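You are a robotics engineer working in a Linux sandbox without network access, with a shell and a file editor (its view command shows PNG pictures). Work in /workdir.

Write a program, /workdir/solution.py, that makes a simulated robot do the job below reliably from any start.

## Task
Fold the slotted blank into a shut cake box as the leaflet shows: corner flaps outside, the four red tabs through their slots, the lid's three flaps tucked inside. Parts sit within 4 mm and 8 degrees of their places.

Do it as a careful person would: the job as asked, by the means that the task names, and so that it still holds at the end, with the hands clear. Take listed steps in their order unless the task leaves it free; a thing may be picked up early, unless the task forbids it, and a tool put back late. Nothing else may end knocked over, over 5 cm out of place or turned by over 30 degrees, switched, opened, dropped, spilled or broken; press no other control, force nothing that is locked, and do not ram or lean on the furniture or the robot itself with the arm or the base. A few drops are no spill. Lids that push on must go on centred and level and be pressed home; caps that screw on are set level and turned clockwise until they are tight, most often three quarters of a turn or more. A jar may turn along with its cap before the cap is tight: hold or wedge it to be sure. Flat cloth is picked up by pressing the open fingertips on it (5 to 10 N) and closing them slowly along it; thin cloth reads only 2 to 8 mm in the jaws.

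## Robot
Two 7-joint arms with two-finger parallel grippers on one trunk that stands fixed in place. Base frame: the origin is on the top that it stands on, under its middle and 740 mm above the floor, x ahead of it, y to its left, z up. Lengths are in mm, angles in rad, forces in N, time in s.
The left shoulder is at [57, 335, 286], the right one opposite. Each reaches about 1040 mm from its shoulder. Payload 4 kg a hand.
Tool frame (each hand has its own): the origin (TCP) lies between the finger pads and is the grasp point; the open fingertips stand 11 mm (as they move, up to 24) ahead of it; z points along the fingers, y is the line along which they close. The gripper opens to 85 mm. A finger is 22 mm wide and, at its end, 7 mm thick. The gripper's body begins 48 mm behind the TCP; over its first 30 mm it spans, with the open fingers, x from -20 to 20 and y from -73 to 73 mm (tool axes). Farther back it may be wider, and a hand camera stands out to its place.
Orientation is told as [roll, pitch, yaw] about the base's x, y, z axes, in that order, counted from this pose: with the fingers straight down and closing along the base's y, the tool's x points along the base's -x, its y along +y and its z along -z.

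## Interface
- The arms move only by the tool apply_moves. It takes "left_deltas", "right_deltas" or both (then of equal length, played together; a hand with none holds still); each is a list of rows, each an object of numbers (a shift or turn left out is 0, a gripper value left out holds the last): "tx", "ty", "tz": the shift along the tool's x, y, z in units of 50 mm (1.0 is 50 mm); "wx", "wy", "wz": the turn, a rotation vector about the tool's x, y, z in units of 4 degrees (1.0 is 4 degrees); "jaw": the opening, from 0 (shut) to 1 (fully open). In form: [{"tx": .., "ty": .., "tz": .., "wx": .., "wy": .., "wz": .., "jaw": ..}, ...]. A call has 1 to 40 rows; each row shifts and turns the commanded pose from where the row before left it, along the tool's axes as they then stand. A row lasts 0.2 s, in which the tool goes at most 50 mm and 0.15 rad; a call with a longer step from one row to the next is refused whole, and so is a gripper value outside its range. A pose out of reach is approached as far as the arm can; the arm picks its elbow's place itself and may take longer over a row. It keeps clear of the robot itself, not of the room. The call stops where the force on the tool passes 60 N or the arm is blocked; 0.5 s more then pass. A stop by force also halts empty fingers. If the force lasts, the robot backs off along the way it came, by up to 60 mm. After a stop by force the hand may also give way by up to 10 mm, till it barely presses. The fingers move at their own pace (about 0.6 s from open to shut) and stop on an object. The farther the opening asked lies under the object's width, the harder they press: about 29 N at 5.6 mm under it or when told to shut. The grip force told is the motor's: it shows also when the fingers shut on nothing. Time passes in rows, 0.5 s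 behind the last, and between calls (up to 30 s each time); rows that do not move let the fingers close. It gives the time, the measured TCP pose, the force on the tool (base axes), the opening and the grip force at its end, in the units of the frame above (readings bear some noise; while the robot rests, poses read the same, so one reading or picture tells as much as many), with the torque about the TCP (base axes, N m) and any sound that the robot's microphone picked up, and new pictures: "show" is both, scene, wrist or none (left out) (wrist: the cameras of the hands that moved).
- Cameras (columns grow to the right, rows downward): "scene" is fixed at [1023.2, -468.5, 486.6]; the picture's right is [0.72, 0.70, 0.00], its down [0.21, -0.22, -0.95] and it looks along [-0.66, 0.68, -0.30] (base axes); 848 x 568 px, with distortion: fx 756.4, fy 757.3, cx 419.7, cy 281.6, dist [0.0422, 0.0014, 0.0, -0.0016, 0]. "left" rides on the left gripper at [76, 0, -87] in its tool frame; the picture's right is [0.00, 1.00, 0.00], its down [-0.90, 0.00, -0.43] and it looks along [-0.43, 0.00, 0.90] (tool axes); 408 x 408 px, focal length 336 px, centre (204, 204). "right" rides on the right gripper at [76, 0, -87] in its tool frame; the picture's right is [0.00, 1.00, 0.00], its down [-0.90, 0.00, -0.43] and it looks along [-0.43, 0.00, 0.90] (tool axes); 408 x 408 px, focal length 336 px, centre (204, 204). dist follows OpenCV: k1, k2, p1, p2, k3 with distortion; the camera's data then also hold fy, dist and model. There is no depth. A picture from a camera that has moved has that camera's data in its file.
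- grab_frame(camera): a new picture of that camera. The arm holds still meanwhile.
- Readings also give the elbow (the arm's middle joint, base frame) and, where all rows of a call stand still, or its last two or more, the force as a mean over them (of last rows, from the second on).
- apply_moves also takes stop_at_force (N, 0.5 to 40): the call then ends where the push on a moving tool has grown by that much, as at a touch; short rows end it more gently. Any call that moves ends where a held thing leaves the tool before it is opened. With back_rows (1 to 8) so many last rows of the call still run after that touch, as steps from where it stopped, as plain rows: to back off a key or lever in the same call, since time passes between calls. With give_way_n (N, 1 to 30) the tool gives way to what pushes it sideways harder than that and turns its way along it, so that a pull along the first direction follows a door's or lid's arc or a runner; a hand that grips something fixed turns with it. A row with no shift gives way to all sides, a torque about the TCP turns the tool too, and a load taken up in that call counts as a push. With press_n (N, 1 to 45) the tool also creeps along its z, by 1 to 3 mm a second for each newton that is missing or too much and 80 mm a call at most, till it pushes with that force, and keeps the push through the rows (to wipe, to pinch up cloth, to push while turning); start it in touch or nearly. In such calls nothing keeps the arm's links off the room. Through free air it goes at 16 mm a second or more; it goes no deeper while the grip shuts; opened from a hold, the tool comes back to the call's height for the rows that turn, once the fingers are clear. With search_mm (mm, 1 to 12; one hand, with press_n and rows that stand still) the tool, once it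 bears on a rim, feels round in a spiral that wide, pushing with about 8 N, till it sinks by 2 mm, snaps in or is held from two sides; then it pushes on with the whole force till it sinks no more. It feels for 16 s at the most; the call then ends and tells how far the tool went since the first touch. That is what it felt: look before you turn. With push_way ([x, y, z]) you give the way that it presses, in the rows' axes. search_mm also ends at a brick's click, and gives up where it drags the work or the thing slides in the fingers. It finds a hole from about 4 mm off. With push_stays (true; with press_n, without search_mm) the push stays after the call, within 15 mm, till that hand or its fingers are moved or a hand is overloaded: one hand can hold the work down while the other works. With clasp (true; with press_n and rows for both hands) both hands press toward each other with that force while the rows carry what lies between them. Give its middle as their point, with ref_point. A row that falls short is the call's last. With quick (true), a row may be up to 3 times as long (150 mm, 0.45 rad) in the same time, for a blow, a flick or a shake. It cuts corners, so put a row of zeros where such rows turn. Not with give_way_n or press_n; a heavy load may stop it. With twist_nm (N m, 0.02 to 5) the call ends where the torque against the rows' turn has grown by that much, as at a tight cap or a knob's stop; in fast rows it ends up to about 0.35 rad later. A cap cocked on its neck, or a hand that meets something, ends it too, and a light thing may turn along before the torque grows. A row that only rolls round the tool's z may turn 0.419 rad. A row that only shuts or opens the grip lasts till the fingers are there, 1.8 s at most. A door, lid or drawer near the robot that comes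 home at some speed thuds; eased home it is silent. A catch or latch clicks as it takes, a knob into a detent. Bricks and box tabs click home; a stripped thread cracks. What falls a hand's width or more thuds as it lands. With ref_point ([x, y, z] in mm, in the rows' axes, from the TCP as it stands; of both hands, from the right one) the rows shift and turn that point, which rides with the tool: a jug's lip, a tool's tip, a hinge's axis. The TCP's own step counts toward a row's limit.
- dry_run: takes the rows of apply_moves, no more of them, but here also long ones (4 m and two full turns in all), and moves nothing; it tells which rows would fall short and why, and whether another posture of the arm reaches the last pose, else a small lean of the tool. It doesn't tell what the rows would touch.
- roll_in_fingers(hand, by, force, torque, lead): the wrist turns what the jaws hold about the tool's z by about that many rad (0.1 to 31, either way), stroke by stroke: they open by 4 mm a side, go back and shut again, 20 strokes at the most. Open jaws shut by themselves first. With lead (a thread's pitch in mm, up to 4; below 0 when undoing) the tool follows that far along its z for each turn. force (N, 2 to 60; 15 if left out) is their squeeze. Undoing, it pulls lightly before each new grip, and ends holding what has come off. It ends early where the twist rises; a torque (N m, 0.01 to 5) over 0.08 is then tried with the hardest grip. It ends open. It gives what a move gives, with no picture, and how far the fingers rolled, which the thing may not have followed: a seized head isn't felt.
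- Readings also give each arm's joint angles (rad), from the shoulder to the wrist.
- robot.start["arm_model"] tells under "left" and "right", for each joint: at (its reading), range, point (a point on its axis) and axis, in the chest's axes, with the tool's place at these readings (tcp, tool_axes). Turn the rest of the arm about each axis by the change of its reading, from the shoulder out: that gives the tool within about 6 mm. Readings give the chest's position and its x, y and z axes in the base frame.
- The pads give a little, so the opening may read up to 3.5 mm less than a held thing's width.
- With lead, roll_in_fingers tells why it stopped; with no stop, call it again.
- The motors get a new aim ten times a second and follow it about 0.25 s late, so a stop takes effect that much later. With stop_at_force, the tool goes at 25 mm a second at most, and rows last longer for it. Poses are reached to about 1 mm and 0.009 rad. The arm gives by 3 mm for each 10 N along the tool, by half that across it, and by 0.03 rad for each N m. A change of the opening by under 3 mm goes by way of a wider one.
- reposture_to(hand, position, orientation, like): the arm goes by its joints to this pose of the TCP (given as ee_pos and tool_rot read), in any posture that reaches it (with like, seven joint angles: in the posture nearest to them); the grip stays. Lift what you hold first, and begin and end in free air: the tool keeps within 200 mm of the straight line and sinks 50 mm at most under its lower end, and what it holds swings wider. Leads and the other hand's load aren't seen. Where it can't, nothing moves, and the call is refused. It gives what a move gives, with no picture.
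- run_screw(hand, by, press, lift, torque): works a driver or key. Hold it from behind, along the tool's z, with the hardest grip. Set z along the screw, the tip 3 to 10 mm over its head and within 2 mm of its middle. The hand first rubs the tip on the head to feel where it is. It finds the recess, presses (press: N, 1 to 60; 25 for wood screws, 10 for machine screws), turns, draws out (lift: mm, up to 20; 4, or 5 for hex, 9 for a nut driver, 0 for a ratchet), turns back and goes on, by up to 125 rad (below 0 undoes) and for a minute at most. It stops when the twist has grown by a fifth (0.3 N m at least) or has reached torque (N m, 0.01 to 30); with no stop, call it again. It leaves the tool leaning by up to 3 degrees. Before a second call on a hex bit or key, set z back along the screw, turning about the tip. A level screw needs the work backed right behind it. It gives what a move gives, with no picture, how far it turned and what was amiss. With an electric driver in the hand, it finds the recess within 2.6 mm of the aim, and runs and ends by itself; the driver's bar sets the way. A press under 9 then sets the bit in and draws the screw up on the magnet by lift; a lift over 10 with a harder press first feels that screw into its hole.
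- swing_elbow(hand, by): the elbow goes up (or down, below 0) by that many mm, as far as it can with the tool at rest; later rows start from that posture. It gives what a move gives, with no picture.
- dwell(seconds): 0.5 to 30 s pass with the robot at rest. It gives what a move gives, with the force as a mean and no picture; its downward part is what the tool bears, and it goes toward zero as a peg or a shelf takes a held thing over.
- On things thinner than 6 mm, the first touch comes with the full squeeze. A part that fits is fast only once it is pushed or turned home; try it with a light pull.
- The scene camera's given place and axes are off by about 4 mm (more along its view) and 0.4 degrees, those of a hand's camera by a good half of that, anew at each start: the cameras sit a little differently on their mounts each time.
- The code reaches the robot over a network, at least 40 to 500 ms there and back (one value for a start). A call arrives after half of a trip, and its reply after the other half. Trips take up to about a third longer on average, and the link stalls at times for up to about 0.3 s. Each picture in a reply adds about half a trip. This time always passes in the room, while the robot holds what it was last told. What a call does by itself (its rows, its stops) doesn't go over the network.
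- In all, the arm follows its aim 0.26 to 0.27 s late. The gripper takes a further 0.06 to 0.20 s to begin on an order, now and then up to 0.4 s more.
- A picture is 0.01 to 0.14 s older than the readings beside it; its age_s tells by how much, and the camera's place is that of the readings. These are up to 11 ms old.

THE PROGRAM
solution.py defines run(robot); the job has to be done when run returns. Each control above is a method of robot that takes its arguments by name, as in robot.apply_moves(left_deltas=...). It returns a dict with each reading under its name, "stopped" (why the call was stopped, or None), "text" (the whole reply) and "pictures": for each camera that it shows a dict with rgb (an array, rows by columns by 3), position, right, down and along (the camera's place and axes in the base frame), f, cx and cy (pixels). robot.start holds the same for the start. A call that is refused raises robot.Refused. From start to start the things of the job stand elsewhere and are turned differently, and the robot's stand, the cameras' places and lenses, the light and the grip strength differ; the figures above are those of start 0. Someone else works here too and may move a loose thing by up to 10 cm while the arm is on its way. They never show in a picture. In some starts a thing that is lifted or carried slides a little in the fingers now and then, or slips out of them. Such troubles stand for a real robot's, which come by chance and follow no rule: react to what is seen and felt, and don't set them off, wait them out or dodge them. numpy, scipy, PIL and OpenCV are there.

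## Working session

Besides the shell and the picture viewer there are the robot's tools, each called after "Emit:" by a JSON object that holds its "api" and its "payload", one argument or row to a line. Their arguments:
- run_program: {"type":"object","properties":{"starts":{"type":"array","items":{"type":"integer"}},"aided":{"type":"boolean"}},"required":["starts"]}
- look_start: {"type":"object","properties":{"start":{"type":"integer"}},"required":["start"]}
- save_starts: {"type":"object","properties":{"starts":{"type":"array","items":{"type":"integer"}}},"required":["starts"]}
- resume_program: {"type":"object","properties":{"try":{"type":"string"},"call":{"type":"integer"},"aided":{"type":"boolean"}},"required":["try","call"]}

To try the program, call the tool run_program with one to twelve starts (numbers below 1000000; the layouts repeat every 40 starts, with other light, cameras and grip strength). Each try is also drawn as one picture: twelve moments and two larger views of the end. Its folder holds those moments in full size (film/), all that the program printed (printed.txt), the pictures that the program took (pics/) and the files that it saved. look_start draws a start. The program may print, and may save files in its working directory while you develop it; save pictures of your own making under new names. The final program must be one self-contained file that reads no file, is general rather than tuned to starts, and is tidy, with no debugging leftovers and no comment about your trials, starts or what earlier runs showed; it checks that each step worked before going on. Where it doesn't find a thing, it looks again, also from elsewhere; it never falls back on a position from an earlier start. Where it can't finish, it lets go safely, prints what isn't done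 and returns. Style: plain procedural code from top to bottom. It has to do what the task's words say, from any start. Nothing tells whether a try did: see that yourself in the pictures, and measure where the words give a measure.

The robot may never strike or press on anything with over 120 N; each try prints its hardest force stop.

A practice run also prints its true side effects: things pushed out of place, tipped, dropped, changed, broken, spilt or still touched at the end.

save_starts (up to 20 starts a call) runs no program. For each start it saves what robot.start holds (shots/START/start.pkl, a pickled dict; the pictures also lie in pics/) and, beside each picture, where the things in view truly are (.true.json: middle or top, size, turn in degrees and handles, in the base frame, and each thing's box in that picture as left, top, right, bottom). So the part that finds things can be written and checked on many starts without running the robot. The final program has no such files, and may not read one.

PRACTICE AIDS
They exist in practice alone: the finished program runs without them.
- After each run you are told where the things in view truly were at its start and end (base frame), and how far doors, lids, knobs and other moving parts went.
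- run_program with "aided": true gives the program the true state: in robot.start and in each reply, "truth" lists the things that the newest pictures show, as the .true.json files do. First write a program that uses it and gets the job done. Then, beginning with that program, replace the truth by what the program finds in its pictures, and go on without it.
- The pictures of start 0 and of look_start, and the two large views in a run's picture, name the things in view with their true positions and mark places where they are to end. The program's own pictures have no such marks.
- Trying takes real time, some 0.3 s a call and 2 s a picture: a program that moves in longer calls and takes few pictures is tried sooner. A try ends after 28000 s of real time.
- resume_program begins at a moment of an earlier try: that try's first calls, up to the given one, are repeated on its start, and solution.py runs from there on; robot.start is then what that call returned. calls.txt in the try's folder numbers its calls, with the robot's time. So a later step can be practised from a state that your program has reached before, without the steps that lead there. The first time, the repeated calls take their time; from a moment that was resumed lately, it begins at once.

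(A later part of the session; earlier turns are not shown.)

```bash
cd /workdir && wc src/*.py && cat src/i_run.py
```

```text
   144    820   6101 src/a_geo.py
   145   1104   7600 src/b_arm.py
    89    577   4725 src/c_room.py
   186   1039   9200 src/d_move.py
    61    210   3755 src/dev_fake.py
   155    705   6680 src/dev_log.py
    12     97    666 src/dev_room.py
    90    569   4688 src/dev_truth.py
   265   2330  16295 src/e_ways.py
     4     17    250 src/ed.py
   122    901   6820 src/f_jobs.py
   214   1348  11109 src/g_plan.py
   277   2009  15724 src/h_card.py
   114    811   6412 src/h_eye.py
   186   1069   9078 src/h_look.py
    94    663   5290 src/h_room.py
   190    870   7984 src/i_run.py
    15     59    871 src/mk.py
    11     40   1026 src/t1.py
     8     28    473 src/t10.py
     9     38    727 src/t11.py
    15     86   1328 src/t12.py
    20     77   1465 src/t13.py
     6     22    622 src/t14.py
     6     15    383 src/t15.py
     5     16    365 src/t16.py
     9     43    853 src/t17.py
    11     28    657 src/t2.py
    35    167   2849 src/t3.py
    38    141   2458 src/t4.py
    12     33   1048 src/t5.py
    20     58   1283 src/t6.py
    30     88   2246 src/t7.py
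     7     16    575 src/t8.py
    11     36    608 src/t9.py
    36    138   2473 src/t_eye.py
    10     33    599 src/t_load.py
    15     80   1141 src/t_plan.py
    24     95   1170 src/t_tip.py
    57    382   3396 src/x1.py
    29    173   1705 src/x2.py
    36    257   2222 src/x_bench.py
    22     94    877 src/x_drag.py
    25    116   1008 src/x_loosen.py
    29    136   1125 src/x_probe.py
     8     12    147 src/x_survey.py
  2907  17646 158077 total


# ---------------------------------------------------------------- doing the work

TAB_HOLDS_S = 700


def press(robot, hand, push, idle):
    """Goes on, a little at a time, until the fingertips push with about this force. Returns whether they do."""
    arm, way = ARM[hand], unit(push)
    for _ in range(5):
        missing = (push + arm['force'] - idle) @ way
        if missing < 0.2 * np.linalg.norm(push):
            return True
        deeper = pose(min(4 if way[2] < -0.9 else 1.5, missing / 2.5) * way)
        arm['ground'] = deeper @ arm['ground']
        play(robot, hand, [(deeper @ arm['tool'], arm['opening'], 2.0)])
    return False


def begin(robot, hand, way):
    """Takes a hand from its parking place to the card, aims by its camera, and follows a way."""
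    arm = ARM[hand]
    travel(robot, hand, *placed(way['path'], on_table(BOX['place']))[0][:2])
    aim(robot, hand)
    arm.update(ground=on_table(BOX['place']), way=way, since=BOX['time'])
    idle = arm['force']
    play(robot, hand, placed(way['path'][1:], arm['ground']))
    if way['press'] is not None and not press(robot, hand, arm['ground'][:3, :3] @ way['press'], idle) and way['press'][2]:
        raise RuntimeError(f'the {hand} hand found nothing to press on')
    note('  way', hand, *way.get('name', ''), 'F', ((arm['force'] - idle) @ arm['ground'][:3, :3]).round())


def leave(robot, hand):
    arm = ARM[hand]
    play(robot, hand, placed(arm['way']['leave'], arm['ground']))
    arm['way'] = None


def expect(changes):
    """Takes it that some creases were turned as planned, until the pictures tell, and doubts the tabs on them."""
    BOX['shape'] = {**BOX['shape'], **changes}
    tabs = [name.replace('corner flap', 'tab') for name, angle in changes.items() if 'corner' in name and angle < 80]
    doubt(1.5, [*changes, *tabs])


def carry_out(robot, job, plan):
    """Does a job with one hand holding and the other working, and looks at what came of it."""
    worker, holder, before = plan['worker'], OTHER[plan['worker']], (BOX['place'], BOX['shape'])
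    if plan['steady']:
        begin(robot, worker, plan['steady'])
    begin(robot, holder, plan['hold'])
    if 'tipped' in job['changes']:
        expect({name: job['after'][name] for name in ('tipped', 'back wall')})
        BOX['place'] = place_of(on_table(BOX['place']) @ on_table(job['shift']))
        doubt(3)
    if plan['steady']:
        leave(robot, worker)
        park(robot, worker)
    if plan['work']:
        begin(robot, worker, plan['work'])
        expect(job['changes'])
        BOX['pushed home'].update({name: BOX['time'] for name in job['changes'] if 'corner' in name and plan['work']['press'] is not None})
        if 'holder leaves first' in job:
            leave(robot, holder)
        leave(robot, worker)
        inspect(robot, worker)
        park(robot, worker)
    if ARM[holder]['way']:
        leave(robot, holder)
    inspect(robot, holder)
    park(robot, holder)
    take_stock(robot, [before] * ('tipped' in job['changes']))


def relocate(robot, stages, shunned):
    """Moves the blank to where both hands can do the coming work."""
    for hand, way, track in plan_carry(BOX['shape'], BOX['place'], stages, shunned):
        note('carry', hand, 'pinch' if way['turns'] else 'drag', track[0].round(), '->', track[-1].round())
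        before, error = (BOX['place'], BOX['shape']), BOX['place'] - track[0]
        error[2] = wrap(error[2])
        if np.abs(error).max() > 15:
            return
        track = track + error * np.linspace([1, 1, 1], [0, 0, not way['turns']], len(track))
        way = carrying(way, track)
        begin(robot, hand, way)
        BOX['place'] = track[-1]
        doubt(6)
        play(robot, hand, placed(way['carry'], ARM[hand]['ground']), **({} if way['turns'] else {'press_n': DRAG_PUSH}))
        leave(robot, hand)
        inspect(robot, hand)
        park(robot, hand)
        take_stock(robot, [before])


def let_go(robot):
    """Takes both hands off the card, straight back along their fingers, and parks them."""
    for hand in sorted(HANDS, key=lambda hand: -ARM[hand]['since']):
        arm = ARM[hand]
        if arm['way']:
            opening, arm['way'] = arm['way']['opening'], None
            play(robot, hand, [(arm['tool'], opening, SLOW)] * 2 + [(drawn_back(arm['tool'], 90), opening, STEADY)])
    park_both(robot)


def coming_stages(jobs):
    """These jobs, and the jobs of the next two steps as they will be by then."""
    stages, shape = [jobs], dict(BOX['shape'])
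    for _ in range(2):
        for job in stages[-1]:
            shape.update(job['changes'])
        make, parts = next_step(shape)
        if parts:
            stages.append([make(dict(shape), part) for part in parts])
    return stages


def advance(robot, make, parts, whim, shunned):
    """Does the easiest of these parts, or else moves the blank. Returns the part that was worked on."""
    jobs = [make(dict(BOX['shape']), part) for part in parts]
    plans = [plan_job(job, BOX['place'], whim) for job in jobs]
    scores = [plan['score'] if plan else 0 for plan in plans]
    best = int(np.argmax(scores))
    if scores[best] <= (0 if shunned else 0.6):
        shunned.append(BOX['place'])
        return relocate(robot, coming_stages(jobs), shunned)
    for hand in HANDS:
        calibrate(robot, hand)
    note(make.__name__, parts[best], plans[best]['worker'], '%.2f' % scores[best])
    carry_out(robot, jobs[best], plans[best])
    shunned.clear()
    return parts[best]


def fold_box(robot):
    """Works through the leaflet, each time from the first step that the pictures show as not done."""
    tries, troubles, shunned = {}, 0, []
    while True:
        checkpoint(robot)
        tired = [flap for flap, time in BOX['pushed home'].items() if BOX['time'] - time > TAB_HOLDS_S and BOX['shape']['lid'] < 20]
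        make, parts = next_step(BOX['shape'], tired)
        if not parts:
            return
        failed = max(tries.get((make, part), 0) for part in parts)
        if failed > 4 or len(shunned) > 5:
            raise RuntimeError(f'repeated tries did not fold: {", ".join(map(str, parts))}')
        try:
            part = advance(robot, make, parts, 0.1 * min(3, failed + troubles), shunned)
            tries[make, part] = tries.get((make, part), 0) + 1
        except (RuntimeError, robot.Refused) as trouble:
            note('TROUBLE', trouble, loud=True)
            troubles += 1
            if troubles > 8:
                raise
            let_go(robot)
            doubt(4)
            take_stock(robot, [])
            if ROOM['in doubt']:
                survey(robot, [], [(BOX['place'], BOX['shape'])])


def wake_up(robot):
    """Maps the room from the first pictures, lifts the hands over what stands on the table and looks round."""
    take_readings(robot.start)
    for hand in HANDS:
        ARM[hand].update(tool=ARM[hand]['measured'], opening=FULLY_OPEN, way=None, since=0)
    views = [take_view(robot.start['pictures'][camera], camera) for camera in CAMERAS]
    map_room(views, [], [ARM[hand]['tool'][:3, 3] for hand in HANDS])
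    for hand in HANDS:
        arm = ARM[hand]
        room = trace(hand, arm['joints'], arm['tool'], [(arm['tool'], FULLY_OPEN, FAST)], room='fixed')[0]
        for rise in np.arange(320 - arm['tool'][2, 3], 10, -20):
            path = [(pose(rise * Z) @ arm['tool'], FULLY_OPEN, FAST)]
            if trace(hand, arm['joints'], arm['tool'], path, room='fixed')[0] >= min(room, 0.1):
                play(robot, hand, path)
                break
    survey(robot, views, [])


def run(robot):
    try:
        wake_up(robot)
        fold_box(robot)
        print('The box is folded and shut.')
    except (RuntimeError, robot.Refused) as trouble:
        print('Not done:', trouble)
        try:
            let_go(robot)
        except (RuntimeError, robot.Refused) as trouble:
            print('The hands are off the card, but not parked:', trouble)
```

```bash
cd /workdir && cat src/g_plan.py
```

```text
# ---------------------------------------------------------------- planning

def way_rooms(hand, ways, grounds):
    """The room that each way leaves this arm with the blank at each pose, and where its wrist is then."""
    tools = grounds[:, None, None] @ np.array([way['keys'] for way in ways])
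    joints, elbows = usual_posture(hand, tools)
    rooms = joint_room(joints).min(-1)
    rooms[np.ptp(joints[..., 4] + joints[..., 6], axis=-1) > 3.5] = -1
    usable = rooms > 0
    balls = arm_balls(hand, tools[usable], elbows[usable], max(way['opening'] for way in ways))
    rooms[usable] = np.minimum(rooms[usable], air_room(hand, balls).min(-1))
    return np.minimum(rooms, [way['room'] for way in ways]), tools[:, :, -1, :3, 3] - WRIST_TO_TCP * tools[:, :, -1, :3, 2]


def worth(rooms):
    return np.where(rooms > 0, np.sqrt(np.clip(rooms, 0, 1)) + 0.5, -1)


def score_tables(job, grounds):
    """For each pose of the blank, scores by working hand, working way and holding way."""
    work, hold = job['work'], job['hold']
    costs = np.array([way['cost'] for way in work] or [0])[:, None] + ([way['cost'] for way in hold] or [0])
    works = {hand: way_rooms(hand, work, grounds) for hand in HANDS if work}
    holds = {hand: way_rooms(hand, hold, grounds) for hand in HANDS if hold}
    firsts = 'first' in job and score_tables(job['first'], grounds)
    for index, card in enumerate(card_room(job['dots'], job['rests'], grounds)):
        tables = []
        for worker in HANDS:
            rooms = np.full(costs.shape, card)
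            if work:
                rooms = np.minimum(rooms, works[worker][0][index][:, None])
            if hold:
                rooms = np.minimum(rooms, holds[OTHER[worker]][0][index])
            if work and hold:
                spread = works[worker][1][index][:, None] - holds[OTHER[worker]][1][index]
                uncrossed = (-SIDES[worker] * spread[..., 1] + 0.4 * np.abs(spread[..., 0]) - 60) / 80
                rooms = np.minimum.reduce([rooms, job['pairs'], uncrossed])
            tables.append(worth(rooms) - costs)
        yield np.minimum(tables, next(firsts).max(2)[::-1, None] if firsts else np.inf)


def place_scores(job, places):
    """The best score that a job can have with the blank at each of these places."""
    grounds = on_table(places)
    scores = np.full(len(places), -1.0)
    usable = np.flatnonzero(card_room(job['dots'], job['rests'], grounds) > 0) if job['work'] or job['hold'] else []
    for first in range(0, len(usable), 40):
        chunk = usable[first:first + 40]
        scores[chunk] = [table.max() for table in score_tables(job, grounds[chunk])]
    return scores


def placed(path, ground):
    return [(ground @ tool, opening, pace) for tool, opening, pace in path]


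def try_way(hand, way, ground, other=None):
    """Follows a way in and out. Returns the arm's balls where it bears on the card, or None."""
    path, leave = placed(way['path'], ground), placed(way.get('carry', []) + way['leave'], ground)
    room, joints = trace(hand, usual_posture(hand, path[0][0])[0], path[0][0], path[1:], other)
    if room <= 0 or trace(hand, joints, path[-1][0], leave, other)[0] <= 0:
        return None
    return arm_balls(hand, path[-1][0], forward(hand, joints)[1], path[-1][1])


def plan_job(job, place, whim=0.0, only=None):
    """The best choice of hands and ways that survives being followed, or None. A whim varies the choice."""
    if not job['work'] and not job['hold']:
        return None
    ground = on_table(place)
    scores = next(score_tables(job, ground[None]))
    scores += (scores > 0) * whim * (DICE.random((2, scores.shape[1], 1)) + DICE.random((2, 1, scores.shape[2])))
    if only:
        scores, scores[only] = np.full(scores.shape, -1.0), scores[only]
    for _ in range(25):
        hand, work, hold = np.unravel_index(np.argmax(scores), scores.shape)
        if scores[hand, work, hold] <= 0:
            break
        worker = HANDS[hand]
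        working, holding = (ways[index] if ways else None for ways, index in ((job['work'], work), (job['hold'], hold)))
        held = holding and try_way(OTHER[worker], holding, ground)
        first = 'first' in job and held is not None and plan_job(job['first'], place, whim, (1 - hand, hold))
        if holding and held is None or first is None:
            scores[hand, :, hold] = -1
        elif working and try_way(worker, working, ground, held) is None:
            scores[hand, work] -= 0.05 if try_way(worker, working, ground) is not None else 2
            scores[hand, :, hold] -= 0.05
            scores[hand, work, hold] = -1
        else:
            return {'worker': worker, 'work': working, 'hold': holding, 'steady': first and first['hold'],
                    'score': scores[hand, work, hold]}
    return None


# ---------------------------------------------------------------- choosing a better place for the blank

PLACE_STEP = np.array([25.0, 25.0, 15.0])
NEW_GRIP = 40.0


def carry_ways(shape):
    """Ways to pinch the blank, which can turn it too, and ways to drag it under a fingertip."""
    pinches, drags = straddle_ways(shape) if shape['tipped'] == 90 else [], []
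    for side in SIDES:
        if shape[f'{side} wall'] > 78:
            pinches += pinch_ways(shape, f'{side} wall', (-20, 15), (25, 42) if shape['tipped'] else (-36, -18, 0, 18, 36))
        if shape[f'{side} dust flap'] > 78 and shape['tipped'] == 90:
            pinches += pinch_ways(shape, f'{side} dust flap', (62,), (-30, -10, 10))
    if shape['back wall'] == shape['tipped']:
        drags += press_ways([shape], 'lid', [(0, 160, 2), (0, 225, 2)], 0.3, DRAG_PUSH, DRAG_AXES)
    if not shape['tipped']:
        drags += press_ways([shape], 'base', [(0, -35, 2), (0, 35, 2)], 0.2, DRAG_PUSH, DRAG_AXES)
    return [{**way, 'turns': ways is pinches} for ways in (pinches, drags) for way in ways if way['room'] > 0]


def carry_costs(tolls, turns, start):
    """The least cost of bringing the blank from the start to each place, by grip, and with the hands off."""
    held, loose = np.full(tolls.shape, np.inf, 'f4'), np.full(tolls.shape[1:], np.inf, 'f4')
    loose[start] = 0
    while True:
        near = ndimage.minimum_filter(held, (1, 3, 3, 1), mode='nearest')
        near[turns] = ndimage.minimum_filter(near[turns], (1, 1, 1, 3), mode='nearest')
        better = np.minimum(near, loose + NEW_GRIP) + tolls
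        if not (better < held).any():
            return held, loose
        held, loose = better, np.minimum(loose, better.min(0))


def carry_legs(held, loose, turns, start, goal):
    """The cheapest grips, each with its cells, that lead from the start to the goal."""
    legs, cell = [], goal
    while cell != start:
        grip, cells = int(np.argmin(held[(slice(None), *cell)])), [cell]
        while True:
            steps = itertools.product((0, -1, 1), (0, -1, 1), (0, -1, 1) if turns[grip] else (0,))
            around = [tuple(np.clip(np.add(cell, step), 0, np.array(loose.shape) - 1)) for step in steps]
            before = min(around, key=lambda near: held[grip][near])
            if loose[cell] + NEW_GRIP <= held[grip][before]:
                break
            cell = before
            cells.insert(0, cell)
        legs.insert(0, (grip, cells))
    return legs


def place_values(stages, places):
    """How much of the coming work can be done, and how easily, with the blank at each place."""
    values, going, weight = np.zeros(len(places)), np.ones(len(places), bool), 1.0
    for jobs in stages:
        scores = np.array([place_scores(job, places[going]) for job in jobs])
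        values[going] += weight * (np.clip(scores, 0, 1.2) ** 2).sum(0) + 6 * (weight == 1) * scores.max(0).clip(0, 1.1) ** 2
        going[going], weight = (scores > 0.6).all(0), 0.8
        if not going.any():
            break
    return values


def carrying(way, places):
    """A way to take hold, extended to move the blank through some places, in the frame of the first."""
    shifts = np.linalg.inv(on_table(places[0])) @ on_table(places)
    tool, opening, _ = way['path'][-1]
    path = [(shift @ tool, opening, STEADY if way['turns'] else 7.0) for shift in shifts[1:]]
    return {**way, 'carry': path + [path[-1]] * 2, 'leave': placed(way['leave'], shifts[-1])}


def plan_carry(shape, place, stages, shunned):
    """Grips that take the blank to a good place for the coming work: a list of (hand, way, places)."""
    low, high = np.minimum(-1, (np.array([60, -280]) - place[:2]) // 25), np.maximum(1, (np.array([430, 280]) - place[:2]) // 25)
    places = place + PLACE_STEP * np.moveaxis(np.mgrid[low[0]:high[0] + 1, low[1]:high[1] + 1, -12:13], 0, -1)
    start, dots = (int(-low[0]), int(-low[1]), 12), card_dots(shape)[::3]
    rests = np.array(BACK_RESTS if shape['tipped'] else BASE_RESTS + [(0, 100, 0)], float)
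    card = card_room(dots, rests, on_table(places))
    card[(card <= 0) & (card > card[start] - 0.1)] = 0.01
    ways = carry_ways(shape)
    grips = list(itertools.product(HANDS, ways))
    turns = np.array([way['turns'] for _, way in grips])
    rooms = np.full((len(grips), *card.shape), -1.0, 'f4')
    cells = np.argwhere(card > 0) if turns.any() else np.argwhere((card > 0) & (places[..., 2] == place[2]))
    for chunk in np.array_split(cells, len(cells) // 300 + 1):
        chunk = tuple(chunk.T)
        rooms[(slice(None), *chunk)] = np.hstack([way_rooms(hand, ways, on_table(places[chunk]))[0] for hand in HANDS]).T
    rooms = np.minimum(rooms, card)
    costs = np.array([way['cost'] + (0.3 if way['turns'] else 1.0) for _, way in grips])[:, None, None, None]
    tolls = np.where(rooms > 0, costs + 0.4 / rooms.clip(0.03, 1), np.inf).astype('f4')
    held, loose = carry_costs(tolls, turns, start)
    tried = np.any([np.abs((on_table(places) - on_table(spot)) @ [100, 0, 0, 1]).max(-1) < 12 for spot in shunned], 0)
    values, cells = np.zeros(card.shape), DICE.permutation(np.argwhere(np.isfinite(loose) & ~tried))
    for first in range(0, len(cells), 500):
        chunk = tuple(cells[first:first + 500].T)
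        values[chunk] = place_values(stages, places[chunk])
        if values.max() > 7.5:
            break
    for _ in range(12):
        gains = np.where(values > 0, values - loose / NEW_GRIP, -np.inf)
        goal = np.unravel_index(np.argmax(gains), gains.shape)
        if not np.isfinite(gains[goal]):
            break
        if not any(plan_job(job, places[goal]) for job in stages[0]):
            values[goal] = 0
            continue
        legs = []
        for grip, cells in carry_legs(held, loose, turns, start, goal):
            (hand, way), track = grips[grip], places[tuple(np.transpose(cells))]
            track[1:-1] = (track[:-2] + track[1:-1] + track[2:]) / 3
            if try_way(hand, carrying(way, track), on_table(track[0])) is None:
                tolls[grip] = np.inf
                held, loose = carry_costs(tolls, turns, start)
                break
            legs.append((hand, way, track))
        else:
            return legs
    raise RuntimeError('no place for the next fold can be reached')
```

```bash
cd /workdir && cat src/a_geo.py src/b_arm.py src/c_room.py src/d_move.py
```

```text
"""Folds the slotted blank into a shut cake box, following the leaflet.

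Lengths are in mm and card angles in degrees. Poses are 4 x 4 matrices. The blank's own
frame lies on the table under the middle of its base, x to the right and y toward the lid.
"""
import itertools

import cv2
import numpy as np
from scipy import ndimage
from scipy.spatial import cKDTree
from scipy.spatial.transform import Rotation

X, Y, Z = np.eye(3)
HANDS = ('left', 'right')
OTHER = {'left': 'right', 'right': 'left'}
SIDES = {'left': -1, 'right': 1}


# ---------------------------------------------------------------- geometry

def unit(v):
    v = np.asarray(v, float)
    return v / np.maximum(np.linalg.norm(v, axis=-1, keepdims=True), 1e-12)


def turn(axis, degrees):
    return Rotation.from_rotvec(np.radians(degrees) * unit(axis)).as_matrix()


def pose(position, axes=np.eye(3)):
    matrix = np.eye(4)
    matrix[:3, :3], matrix[:3, 3] = axes, position
    return matrix


def moved(matrix, points):
    return np.asarray(points, float) @ np.swapaxes(matrix[..., :3, :3], -1, -2) + matrix[..., None, :3, 3]


def on_table(places):
    """The poses of places (x, y, yaw in degrees) on the table."""
    places = np.asarray(places, float)
    poses = np.tile(np.eye(4), (*places.shape[:-1], 1, 1))
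    cosine, sine = np.cos(np.radians(places[..., 2])), np.sin(np.radians(places[..., 2]))
    poses[..., 0, 0], poses[..., 0, 1], poses[..., 1, 0], poses[..., 1, 1] = cosine, -sine, sine, cosine
    poses[..., :2, 3] = places[..., :2]
    return poses


def place_of(ground):
    return np.array([*ground[:2, 3], np.degrees(np.arctan2(ground[1, 0], ground[0, 0]))])


def axes_from(z, x):
    z = unit(z)
    x = unit(x - z * (x @ z))
    return np.column_stack([x, np.cross(z, x), z])


def thinned(points, spacing):
    return points[np.unique(np.rint(points / spacing), axis=0, return_index=True)[1]]


def wrap(degrees):
    return (degrees + 180) % 360 - 180


def apart(a, b):
    """Distance in mm and angle in rad between two poses."""
    cosine = (np.trace(a[:3, :3].T @ b[:3, :3]) - 1) / 2
    return np.linalg.norm(a[:3, 3] - b[:3, 3]), np.arccos(np.clip(cosine, -1, 1))


def between(a, b, mm, rad):
    """Evenly spaced poses after a, up to and including b."""
    distance, angle = apart(a, b)
    count = int(max(1, np.ceil(distance / mm), np.ceil(angle / rad)))
    shares = np.arange(1, count + 1)[:, None] / count
    spin = Rotation.from_matrix(a[:3, :3].T @ b[:3, :3]).as_rotvec()
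    poses = np.tile(np.eye(4), (count, 1, 1))
    poses[:, :3, :3] = a[:3, :3] @ Rotation.from_rotvec(shares * spin).as_matrix()
    poses[:, :3, 3] = a[:3, 3] + shares * (b[:3, 3] - a[:3, 3])
    return list(poses)


# ---------------------------------------------------------------- the blank

# Each panel: its parent, the start of its crease there, the directions along and out from
# the crease, and its outline in those two directions.
PANELS = {'base': (None, (0, 0), (1, 0), (0, 1), [(-69, -61), (69, -61), (69, 61), (-69, 61)])}
PANELS['front wall'] = ('base', (0, -61), (1, 0), (0, -1), [(-70.7, 0), (70.7, 0), (70.7, 66.5), (-70.7, 66.5)])
PANELS['back wall'] = ('base', (0, 61), (1, 0), (0, 1), [(-71, 0), (71, 0), (71, 67), (-71, 67)])
PANELS['lid'] = ('back wall', (0, 67), (1, 0), (0, 1), [(-66.6, 0), (66.6, 0), (66.6, 120), (-66.6, 120)])
PANELS['tuck flap'] = ('lid', (0, 120), (1, 0), (0, 1), [(-63, 0), (63, 0), (63, 13), (56.5, 19.6), (-56.5, 19.6), (-63, 13)])
for side, sign in SIDES.items():
    PANELS[f'{side} wall'] = ('base', (69 * sign, 0), (0, 1), (sign, 0), [(-59.7, 0), (59.7, 0), (59.7, 66.7), (-59.7, 66.7)])
    PANELS[f'{side} dust flap'] = ('lid', (66.6 * sign, 0), (0, 1), (sign, 0), [(1.8, 0), (116.8, 0), (62.2, 60.7)])
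    for end in ('front', 'back'):
        PANELS[f'{end} {side} corner flap'] = (f'{end} wall', (71 * sign, 0), (0, 1), (sign, 0),
                                               [(2, 0), (65.7, 0), (64.7, 17.3), (42.5, 29.7), (4.3, 29.7)])
        PANELS[f'{end} {side} tab'] = (f'{end} {side} corner flap', (0, 30), (1, 0), (0, 1),
                                       [(9.8, 0), (28.6, 0), (28.6, 5), (25.2, 11.3), (13.7, 11.3), (9.8, 5)])

# A shape gives every crease's angle, and how far the tray is tipped on to its back wall.
FLAT = {'tipped': 0, 'front wall': 12, 'back wall': 0, 'lid': 0, 'tuck flap': 16}
for side in SIDES:
    FLAT.update({f'{side} wall': 14, f'{side} dust flap': 14})
    for end in ('front', 'back'):
        FLAT.update({f'{end} {side} corner flap': 10, f'{end} {side} tab': 16})


def panel_frames(shape):
    """Each panel's frame: x along its crease, y out from it, z out of its inner face."""
    frames = {'base': pose([0, 61, 1], turn(X, -shape['tipped'])) @ pose([0, -61, 0])}
    for name, (parent, start, along, out, _) in PANELS.items():
        if parent:
            cosine, sine = np.cos(np.radians(shape[name])), np.sin(np.radians(shape[name]))
            frames[name] = frames[parent] @ np.array([[along[0], out[0] * cosine, -out[0] * sine, start[0]],
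                                                      [along[1], out[1] * cosine, -out[1] * sine, start[1]],
                                                      [0, sine, cosine, 0], [0, 0, 0, 1]])
    return frames


def outline_dots(outline, step):
    """Points round an outline and on a coarser grid inside it."""
    corners = np.array(outline, float)
    dots = [np.linspace(a, b, int(np.linalg.norm(b - a) / step) + 1, endpoint=False)
            for a, b in zip(corners, np.roll(corners, -1, 0))]
    low, high = corners.min(0), corners.max(0)
    for dot in itertools.product(*[np.arange(low[i] + 2 * step, high[i] - step, 2 * step) for i in (0, 1)]):
        if cv2.pointPolygonTest(corners.astype('f4'), dot, False) > 0:
            dots.append([dot])
    return np.pad(np.vstack(dots), ((0, 0), (0, 1)))


DOTS = {name: outline_dots(panel[4], 8) for name, panel in PANELS.items()}


def card_dots(shape, names=tuple(PANELS)):
    frames = panel_frames(shape)
    return np.vstack([moved(frames[name], DOTS[name]) for name in names])


# ---------------------------------------------------------------- the arms

SHOULDER = {'left': np.array([60, 330, 285.7]), 'right': np.array([60, -330, 285.7])}
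JOINT_SIGN = {'left': np.array([-1, 1, 1, 1, 1, 1, 1]), 'right': np.array([1, 1, -1, 1, -1, 1, -1])}
UPPER_ARM, FOREARM, WRIST_TO_TCP = 420.8, 314.4, 309.5
JOINT_LOW = np.array([-3.054, -2.199, -3.054, 0.035, -3.054, -2.042, -3.054])
JOINT_HIGH = np.array([3.054, 2.199, 3.054, 2.531, 3.054, 2.042, 3.054])
JOINT_SPARE = np.array([0.1, 0.1, 0.25, 0.035, 0.12, 0.08, 0.12])
TOOL_DOWN = np.diag([-1.0, 1.0, -1.0])
FULLY_OPEN = 85.0

# Balls that cover a hand with shut fingers: x, y, z from the TCP, radius, and the share of
# the opening by which each moves outward.
HAND_BALLS = np.array([
    (0, 1, 13, 12, .5), (0, -1, 13, 12, -.5), (0, 6, -6, 17, .5), (0, -6, -6, 17, -.5),
    (0, 16, -30, 23, .45), (0, -16, -30, 23, -.45), (0, 38, -62, 26, .12), (0, -38, -62, 26, -.12),
    (0, 0, -85, 40, 0), (-30, 0, -98, 30, 0), (80, 0, -98, 31, 0), (52, 0, -128, 22, 0), (0, 0, -135, 44, 0),
    (52, 24, -178, 28, 0), (52, -24, -178, 28, 0), (0, 0, -185, 46, 0), (0, 0, -240, 47, 0), (0, 0, -305, 56, 0)])
FINGER_BALLS = 8
RADII = np.r_[HAND_BALLS[:, 3], 50, 50, 50, 50, 58, 50, 50, 50]
ARM = {hand: {} for hand in HANDS}


def fingertips_ahead(opening):
    return float(np.interp(opening, [0, 20, 42, 64, 85], [24, 23.9, 22.2, 17.8, 10.7]))


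def tool_at(tip, axes, opening=0):
    """The tool pose that has the middle of its fingertips at this point."""
    return pose(tip - axes[:, 2] * fingertips_ahead(opening), axes)


def drawn_back(tool, mm):
    return tool @ pose([0, 0, -mm])


def finger_corners(axes, opening=0):
    """The corners of both fingertips, from their middle; the first four are the +y finger's."""
    return np.array([(x, finger * (opening / 2 + y), 0)
                     for finger in (1, -1) for y in (0, 7) for x in (-11, 11)]) @ axes.T


def hand_balls(tools, opening):
    centres = HAND_BALLS[:, :3] + np.outer(HAND_BALLS[:, 4] * opening, Y)
    centres[:6, 2] += fingertips_ahead(opening) - 24
    return moved(tools, centres)


def arm_balls(hand, tools, elbows, opening):
    """Centres of the balls that cover the hand, the forearm and the upper arm."""
    wrists = tools[..., :3, 3] - WRIST_TO_TCP * tools[..., :3, 2]
    forearm = [elbows + share * (wrists - elbows) for share in (0.8, 0.6, 0.4, 0.2, 0)]
    upper = [elbows + share * (SHOULDER[hand] - elbows) for share in (0.18, 0.36, 0.54)]
    return np.concatenate([hand_balls(tools, opening), np.stack(forearm + upper, -2)], -2)


def gap_between(balls, others):
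    """The least gap between two sets of balls (whole arms or only hands)."""
    square = ((balls ** 2).sum(-1)[..., :, None] + (others ** 2).sum(-1)[..., None, :]
              - 2 * balls @ np.swapaxes(others, -1, -2))
    radii = RADII[:balls.shape[-2], None] + RADII[:others.shape[-2]]
    return (np.sqrt(np.maximum(square, 0)) - radii).min((-1, -2))


def gap_to_dots(tools, opening, dots, fingers=True):
    """The least gap between each tool pose's hand and some points, with or without its fingers."""
    local = (dots - tools[..., None, :3, 3]) @ tools[..., :3, :3]
    x, y = np.abs(local[..., 0]), np.abs(local[..., 1]) - opening / 2
    back = fingertips_ahead(opening) - local[..., 2]
    links = np.minimum(0.8 * (back - 8), 63 - 0.38 * opening)
    gap = np.maximum.reduce([x - 20, 0.8 * (y - links), 40 - back, back - 115, np.minimum(6 - y, 66 - back)])
    if fingers:
        gap = np.minimum(gap, np.maximum.reduce([x - 11, -y, 0.85 * (y - 7 - 0.6 * np.maximum(back - 4, 0)),
                                                 -back, back - 46]))
    for ball in HAND_BALLS[FINGER_BALLS:FINGER_BALLS + 5]:
        gap = np.minimum(gap, np.linalg.norm(local - ball[:3], axis=-1) - ball[3])
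    return gap.min(-1)


def zyz_angles(axes):
    return (np.arctan2(axes[..., 1, 2], axes[..., 0, 2]), np.arccos(np.clip(axes[..., 2, 2], -1, 1)),
            np.arctan2(axes[..., 2, 1], -axes[..., 2, 0]))


def twin_angles(angles, twin, signs):
    """Where twin is set, the other three angles that give the same turn, with the outer two turned by these signs."""
    first, middle, last = angles
    return first - twin * np.copysign(np.pi, signs[0]), np.where(twin, -middle, middle), last - twin * np.copysign(np.pi, signs[-1])


def usual_posture(hand, tools):
    """Joint angles and elbow places for tool poses: the elbow is up, but for the arm's chosen swivel."""
    wrists = tools[..., :3, 3] - WRIST_TO_TCP * tools[..., :3, 2]
    span = np.linalg.norm(wrists - SHOULDER[hand], axis=-1)
    ahead = unit(wrists - SHOULDER[hand])
    up, swivel = unit(Z - ahead * ahead[..., 2:]), np.radians(ARM[hand]['swivel'])
    up = up * np.cos(swivel) + np.cross(up, ahead) * np.sin(swivel)
    rise = np.arccos(np.clip((UPPER_ARM ** 2 + span ** 2 - FOREARM ** 2) / (2 * UPPER_ARM * span), -1, 1))[..., None]
    bend = np.arccos(np.clip((span ** 2 - UPPER_ARM ** 2 - FOREARM ** 2) / (2 * UPPER_ARM * FOREARM), -1, 1))
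    upper, across = ahead * np.cos(rise) + up * np.sin(rise), np.cross(up, ahead)
    elbows = SHOULDER[hand] + UPPER_ARM * upper
    fore = unit(wrists - elbows)
    shoulder = zyz_angles(np.stack([np.cross(across, upper), across, upper], -1))
    wrist = zyz_angles(np.stack([np.cross(across, fore), across, fore], -2) @ (tools[..., :3, :3] * [-1, -1, 1]))
    joints = [*twin_angles(shoulder, ARM[hand]['leans back'], (swivel, -swivel)), bend,
              *twin_angles(wrist, np.abs(wrist[0]) > 2.0, wrist)]
    return np.stack(joints, -1) * JOINT_SIGN[hand], elbows


def arm_at(hand, joints):
    """The tool poses and the elbow places at some sets of joint angles."""
    joints = joints * JOINT_SIGN[hand]
    upper = Rotation.from_euler('ZYZ', joints[:, :3]).as_matrix()
    fore = upper @ Rotation.from_rotvec(joints[:, 3:4] * Y).as_matrix()
    elbows, tools = SHOULDER[hand] + UPPER_ARM * upper[..., 2], np.tile(np.eye(4), (len(joints), 1, 1))
    tools[:, :3, :3] = fore @ Rotation.from_euler('ZYZ', joints[:, 4:]).as_matrix() * [-1, -1, 1]
    tools[:, :3, 3] = elbows + FOREARM * fore[..., 2] + WRIST_TO_TCP * tools[:, :3, 2]
    return tools, elbows


def forward(hand, joints):
    """The tool pose, the elbow and the Jacobian (m and rad) at these joint angles."""
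    frame, point, axes, points = np.eye(3), SHOULDER[hand], [], []
    for index, angle in enumerate(joints * JOINT_SIGN[hand]):
        point = point + frame[:, 2] * {3: UPPER_ARM, 4: FOREARM}.get(index, 0)
        c, s = np.cos(angle), np.sin(angle)
        axes.append(frame[:, 1 if index % 2 else 2] * JOINT_SIGN[hand][index])
        points.append(point)
        frame = frame @ ([[c, 0, s], [0, 1, 0], [-s, 0, c]] if index % 2 else [[c, -s, 0], [s, c, 0], [0, 0, 1]])
    tcp = point + WRIST_TO_TCP * frame[:, 2]
    jacobian = np.hstack([np.cross(axes, tcp - points) / 1000, axes]).T
    return pose(tcp, frame * [-1, -1, 1]), points[3], jacobian


def joint_step(hand, joints, goal):
    """The smallest change of the joints that brings the tool to a pose close by."""
    tool, _, jacobian = forward(hand, joints)
    spin = goal[:3, :3] @ tool[:3, :3].T
    error = np.r_[(goal[:3, 3] - tool[:3, 3]) / 1000, (spin - spin.T)[[2, 0, 1], [1, 2, 0]] / 2]
    return joints + jacobian.T @ np.linalg.solve(jacobian @ jacobian.T + 1e-6 * np.eye(6), error)


def joint_room(joints):
    """How far the joints are from their stops: under 0 is too near, 1 is ample."""
    return (np.minimum(joints - JOINT_LOW, JOINT_HIGH - joints) / JOINT_SPARE - 1).min(-1) / 1.5
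# ---------------------------------------------------------------- the room

CELL = 10.0
GRID_LOW, GRID_SIZE = np.array([-350.0, -750.0, 0.0]), np.array([106, 151, 80])
GRID = GRID_LOW + CELL * np.stack(np.indices(GRID_SIZE, dtype='f4'), -1)
ROOM = {'screens': np.zeros((0, 3)), 'in doubt': False}


def gap_to_stand(points):
    """Distance to the robot's mast, its foot and the two arm bases."""
    x, y, z = points[..., 0], points[..., 1], points[..., 2]
    foot = np.maximum(np.hypot(x, y) - 55, z - 75)
    plate = np.maximum.reduce([np.abs(x + 20) - 92, np.abs(y) - 32, np.abs(z - 85) - 35])
    pole = np.hypot(x + 0.27 * np.maximum(z - 110, 0), y) - 22
    bases = np.maximum(np.hypot(x - 60, np.abs(y) - 330) - 48, z - 335)
    return np.minimum.reduce([foot, plate, pole, bases])


def depth_map(inside):
    """How far each cell lies inside a region; outside it is negative."""
    cells = ndimage.distance_transform_edt(inside) - ndimage.distance_transform_edt(~inside) + 0.5 - inside
    return (CELL * cells).astype('f4')


def set_room(walls, things, table):
    """Keeps distance maps for the cells that are filled and for the table's top, and the cells that block the view."""
    stand, ROOM['in doubt'] = gap_to_stand(GRID), False
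    ROOM['things'], ROOM['table'] = depth_map(~(walls | things)), depth_map(table)[..., None]
    ROOM['fixed'], ROOM['walls'] = np.minimum(ROOM['things'], stand), np.minimum(depth_map(~walls), stand)
    solid = things | (stand < -4)
    ROOM['screens'] = thinned(GRID[solid & ~ndimage.binary_erosion(solid)], 2 * CELL)


def room_map(name, points):
    cells = np.clip(np.rint((points - GRID_LOW) / CELL).astype(int), 0, np.array(ROOM[name].shape) - 1)
    return ROOM[name][cells[..., 0], cells[..., 1], cells[..., 2]]


def air_room(name, balls):
    """How free an arm's balls are in a map of the room: under 0 is too near, 1 is ample."""
    gaps = room_map(name, balls) - RADII
    gaps[..., FINGER_BALLS:] = np.minimum(gaps[..., FINGER_BALLS:], balls[..., FINGER_BALLS:, 2] - RADII[FINGER_BALLS:])
    return (gaps.min(-1) - 4) / 25


def card_room(dots, rests, grounds):
    """How free the card is of other things, and how well the table bears it, at these poses."""
    dots = moved(grounds, dots)
    stand = gap_to_stand(dots) - 10
    return np.minimum.reduce([(room_map('things', dots).min(-1) - 4) / 20,
                              (room_map('table', moved(grounds, rests)).min(-1) - 4) / 15,
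                              np.where(dots[..., 2] > 22, stand / 15, 1 + stand.clip(-60, 0) / 80).min(-1)])



def tool_rooms(hand, tools, name):
    joints, elbows = usual_posture(hand, tools)
    return np.minimum(joint_room(joints), air_room(name, arm_balls(hand, tools, elbows, 40)))


def choose_posture(hand):
    """Chooses the swivel that serves an arm best in this room, and its parking place. An upper arm that
    leans back under a shelf can't pass the vertical, so it stays that way."""
    arm = ARM[hand]
    arm['leans back'] = bool(arm['joints'][1] < 0 and room_map('walls', SHOULDER[hand] + UPPER_ARM * Z) < 80)
    tools = np.array([pose(spot, axes) for spot in itertools.product((130, 230, 330), range(-200, 201, 100), (40, 140))
                      for axes in PRESS_AXES])
    scores = {}
    for arm['swivel'] in (0, *range(-45, -14, 10), *range(15, 46, 10)):
        scores[arm['swivel']] = (tool_rooms(hand, tools, 'walls').clip(0, 1) ** 0.3).mean() - 0.03 * bool(arm['swivel'])
    arm['swivel'] = max(scores, key=scores.get)
    changes = np.array(list(itertools.product((0, -60, 60), (0, -60, -120, 60), (0, -30), (0, -35, -70, 35, 70), (0, -45, 45))))
    tools = np.array([pose([325 + x, -SIDES[hand] * (260 + y), 320 + z],
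                           turn(Z, toward) @ turn(Y, 24) @ turn(Z, 180 + 7 * SIDES[hand] + roll) @ TOOL_DOWN)
                      for x, y, z, toward, roll in changes])
    upright = np.abs(usual_posture(hand, tools)[0][:, 1]) < 0.12
    arm['parking'] = tools[np.argmax(tool_rooms(hand, tools, 'fixed').clip(-3, 0.8) - upright - np.abs(changes).sum(1) / 600)]
    note('posture', hand, arm['swivel'], arm['leans back'], arm['parking'][:3, 3], arm['parking'][:3, 2].round(1), tool_rooms(hand, arm['parking'], 'fixed').round(1))


def set_parking():
    """Keeps a distance map for each arm, with the other one parked."""
    for hand in HANDS:
        choose_posture(hand)
    for hand, other in OTHER.items():
        parking = ARM[other]['parking']
        ROOM[hand] = ROOM['fixed']
        for centre, radius in zip(arm_balls(other, parking, usual_posture(other, parking)[1], 30), RADII):
            ROOM[hand] = np.minimum(ROOM[hand], np.linalg.norm(GRID - centre.astype('f4'), axis=-1) - radius)
# ---------------------------------------------------------------- moving

FAST, STEADY, SLOW = 45.0, 12.0, 4.0
JOINT_REACH = np.array([650, 750, 550, 550, 250, 330, 120])
DICE = np.random.default_rng(0)
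BOX = {'place': None, 'shape': dict(FLAT), 'pushed home': {}, 'time': 0}


def take_readings(reply):
    BOX['time'] = reply['time']
    for hand in HANDS:
        axes = Rotation.from_euler('xyz', reply[f'{hand}_tool_rot']).as_matrix() @ TOOL_DOWN
        ARM[hand].update(measured=pose(reply[f'{hand}_ee_pos'], axes), joints=np.array(reply[f'{hand}_joint angles']),
                         elbow=np.array(reply[f'{hand}_elbow']), force=np.array(reply[f'{hand}_wrist_force']),
                         gap=reply[f'{hand}_opening'])
    return reply


def standing_balls(hand):
    return arm_balls(hand, ARM[hand]['measured'], ARM[hand]['elbow'], ARM[hand]['opening'])


def play(robot, hand, path, **options):
    """Runs a path of (tool pose, opening, mm a row) steps and returns the robot's last reply."""
    arm, rows = ARM[hand], []
    for goal, opening, pace in path:
        for tool in between(arm['tool'], goal, pace, min(0.14, pace / 90)):
            step = np.linalg.inv(arm['tool']) @ tool
            values = np.r_[step[:3, 3] / 50, Rotation.from_matrix(step[:3, :3]).as_rotvec(degrees=True) / 4]
            rows.append(dict(zip(('tx', 'ty', 'tz', 'wx', 'wy', 'wz'), values.tolist())))
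            if opening != arm['opening']:
                rows[-1]['jaw'] = opening / FULLY_OPEN
            arm.update(tool=tool, opening=opening)
    for first in range(0, len(rows), 40):
        reply = take_readings(robot.apply_moves(**{f'{hand}_deltas': rows[first:first + 40]}, **options))
        note_heard(reply)
        if reply['stopped'] or 'out of reach' in reply['text']:
            arm.update(tool=arm['measured'], opening=arm['gap'])
            ROOM['in doubt'] = bool(reply['stopped'])
            raise RuntimeError(f"the {hand} hand was stopped: {reply['stopped'] or 'out of reach'}")
    return reply


def settle(robot, hand):
    """Lets a hand in the air come to rest and returns its picture. Takes over its pose if it is astray."""
    arm = ARM[hand]
    reply = play(robot, hand, [(arm['tool'], arm['opening'], SLOW)] * 2, show='wrist')
    distance, angle = apart(arm['tool'], arm['measured'])
    if distance > 2.2 or angle > 0.015:
        note('resync', (arm['measured'] - arm['tool'])[:3, 3].round(1), '%.3f' % angle)
        arm['tool'] = arm['measured']
    return reply['pictures'][hand]


def trace(hand, joints, start, path, other=None, room=None):
    """Follows a path as the arm would. Returns the least room on the way, and the last joint angles."""
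    tools, postures = [start], [joints]
    for goal, _, _ in path:
        for tool in between(tools[-1], goal, 22, 0.09):
            joints = joint_step(hand, joint_step(hand, joints, tool), tool)
            if np.abs(joints - postures[-1]).max() > 0.6 or joint_room(joints) < -0.5:
                return -1, joints
            tools.append(tool)
            postures.append(joints)
    postures = np.array(postures)
    balls = arm_balls(hand, *arm_at(hand, postures), max(step[1] for step in path))
    rooms = np.minimum(joint_room(postures), air_room(room or hand, balls))
    if other is not None:
        rooms = np.minimum(rooms, (gap_between(balls, other) - 2) / 20)
    return rooms.min(), joints


def posture_gaps(hand, postures, dots):
    """The gap, less a margin, that each posture leaves to the room, to the robot itself and to the card."""
    balls = arm_balls(hand, *arm_at(hand, postures), ARM[hand]['opening'])
    own = np.linalg.norm(balls[:, :15, None] - balls[:, None, -3:], axis=-1) - RADII[:15, None] - RADII[-1]
    card = dots.query(balls)[0] - RADII
    return np.minimum.reduce([25 * air_room('fixed', balls), gap_between(balls, standing_balls(OTHER[hand])) - 12,
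                              own.min((1, 2)), card.min(1) - 14, (balls[..., 2] - RADII).min(1) - 14])


def joint_distance(a, b):
    return np.linalg.norm((b - a) * JOINT_REACH, axis=-1)


def clear_part(hand, a, b, ends, dots, margin):
    """How far the joints can go straight from a toward b. Less of a gap will do near a route's tight ends."""
    steps = np.linspace(a, b, int(joint_distance(a, b) / 20) + 2)
    wanted = np.min([np.maximum(gap - 11 + joint_distance(steps, end) / 8, min(gap, 0) - 1) for end, gap in ends], 0)
    blocked = posture_gaps(hand, steps, dots) < np.minimum(wanted, margin)
    return steps[max(0, np.argmax(blocked) - 2)] if blocked.any() else b


def find_route(hand, start, goal):
    """Postures that lead clear of everything from one to another, or None. Random trees grow from both ends."""
    dots = cKDTree([-999 * Z] if BOX['place'] is None else moved(on_table(BOX['place']), card_dots(BOX['shape'])))
    ends = list(zip((start, goal), posture_gaps(hand, np.array([start, goal]), dots)))
    trees, spot = ([[start]], [[goal]]), goal
    for attempt in range(1500):
        margin = max(-10, 9 - attempt // 40)
        for tree in trees[::-1 if attempt % 2 else 1]:
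            branch = tree[np.argmin(joint_distance(np.array([branch[-1] for branch in tree]), spot))]
            wanted, spot = spot, clear_part(hand, branch[-1], spot, ends, dots, margin)
            tree.append(branch + [spot])
        if spot is wanted:
            break
        if attempt % 3:
            spot = spot + DICE.normal(0, 150, 7) / JOINT_REACH
        else:
            spot = start + DICE.random() * (goal - start) + DICE.normal(0, min(1.2, 0.3 + attempt / 200), 7)
        spot = spot.clip(JOINT_LOW + JOINT_SPARE, JOINT_HIGH - JOINT_SPARE)
    else:
        return None
    route = trees[0][-1] + trees[1][-1][-2::-1]
    for attempt in range(80):
        index = 1 + attempt % max(1, len(route) - 2)
        if len(route) > 2:
            before, corner, after = route[index - 1:index + 2]
            nearer = corner + DICE.random(7) * (before + DICE.random() * (after - before) - corner)
            if clear_part(hand, before, after, ends, dots, margin) is after:
                del route[index]
            elif all(clear_part(hand, end, nearer, ends, dots, margin) is nearer for end in (before, after)):
                route[index] = nearer
    return route


def legs_between(hand, a, b):
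    """Postures from a to b, close enough for the tool to go nearly straight from each to the next."""
    for count in itertools.count(1):
        tcps = arm_at(hand, np.linspace(a, b, 8 * count + 1))[0][:, :3, 3]
        legs = [tcps[8 * leg:8 * leg + 9] for leg in range(count)]
        if all(np.linalg.norm(leg - np.linspace(leg[0], leg[-1], 9), axis=1).max() < 140
               and leg[[0, -1], 2].min() - leg[:, 2].min() < 30 for leg in legs):
            return list(np.linspace(a, b, count + 1)[1:])


def reposture(robot, hand, tool, joints):
    """Goes straight by the joints to a pose. Where that is refused, the tool is led along the same curve."""
    arm, angles = ARM[hand], Rotation.from_matrix(tool[:3, :3] @ TOOL_DOWN).as_euler('xyz')
    try:
        reply = take_readings(robot.reposture_to(hand=hand, position=tool[:3, 3].tolist(), orientation=angles.tolist(),
                                                 like=joints.tolist()))
    except robot.Refused as refusal:
        note('REFUSED', hand, refusal, arm['joints'].round(2), joints.round(2), loud=True)
        tools = [*arm_at(hand, np.linspace(arm['joints'], joints, 9)[1:-1])[0], tool]
        play(robot, hand, [(step, arm['opening'], FAST) for step in tools])
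        return
    arm['tool'] = tool if apart(tool, arm['measured'])[0] < 5 else arm['measured']
    note_leg(hand, joints, reply)
    if reply['stopped']:
        ROOM['in doubt'] = True
        raise RuntimeError(f"the {hand} arm was stopped: {reply['stopped']}")


def try_travel(robot, hand, tool, opening):
    """Takes a hand through the air to a pose, in the usual posture. Returns whether there was a way."""
    arm, goal = ARM[hand], usual_posture(hand, tool)[0]
    if opening != arm['opening']:
        play(robot, hand, [(arm['tool'], opening, SLOW)])
    for _ in range(3):
        if apart(arm['tool'], tool)[0] < 5 and np.abs(arm['joints'] - goal).max() < 0.25:
            break
        route = find_route(hand, arm['joints'], goal)
        if route is None:
            return False
        postures = [joints for a, b in zip(route, route[1:]) for joints in legs_between(hand, a, b)]
        note_route(hand, route, postures)
        for joints, step in zip(postures, [*arm_at(hand, np.array(postures))[0][:-1], tool]):
            reposture(robot, hand, step, joints)
            if np.abs(arm['joints'] - joints).max() > 0.25:
                break
    return apart(arm['tool'], tool)[0] < 5


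def travel(robot, hand, tool, opening):
    if not try_travel(robot, hand, tool, opening):
        raise RuntimeError(f'no clear way for the {hand} arm')


def park(robot, hand):
    travel(robot, hand, ARM[hand]['parking'], ARM[hand]['opening'])


def park_both(robot):
    for hand in sorted(HANDS, key=lambda hand: apart(ARM[hand]['tool'], ARM[OTHER[hand]]['parking'])[0]):
        park(robot, hand)
```

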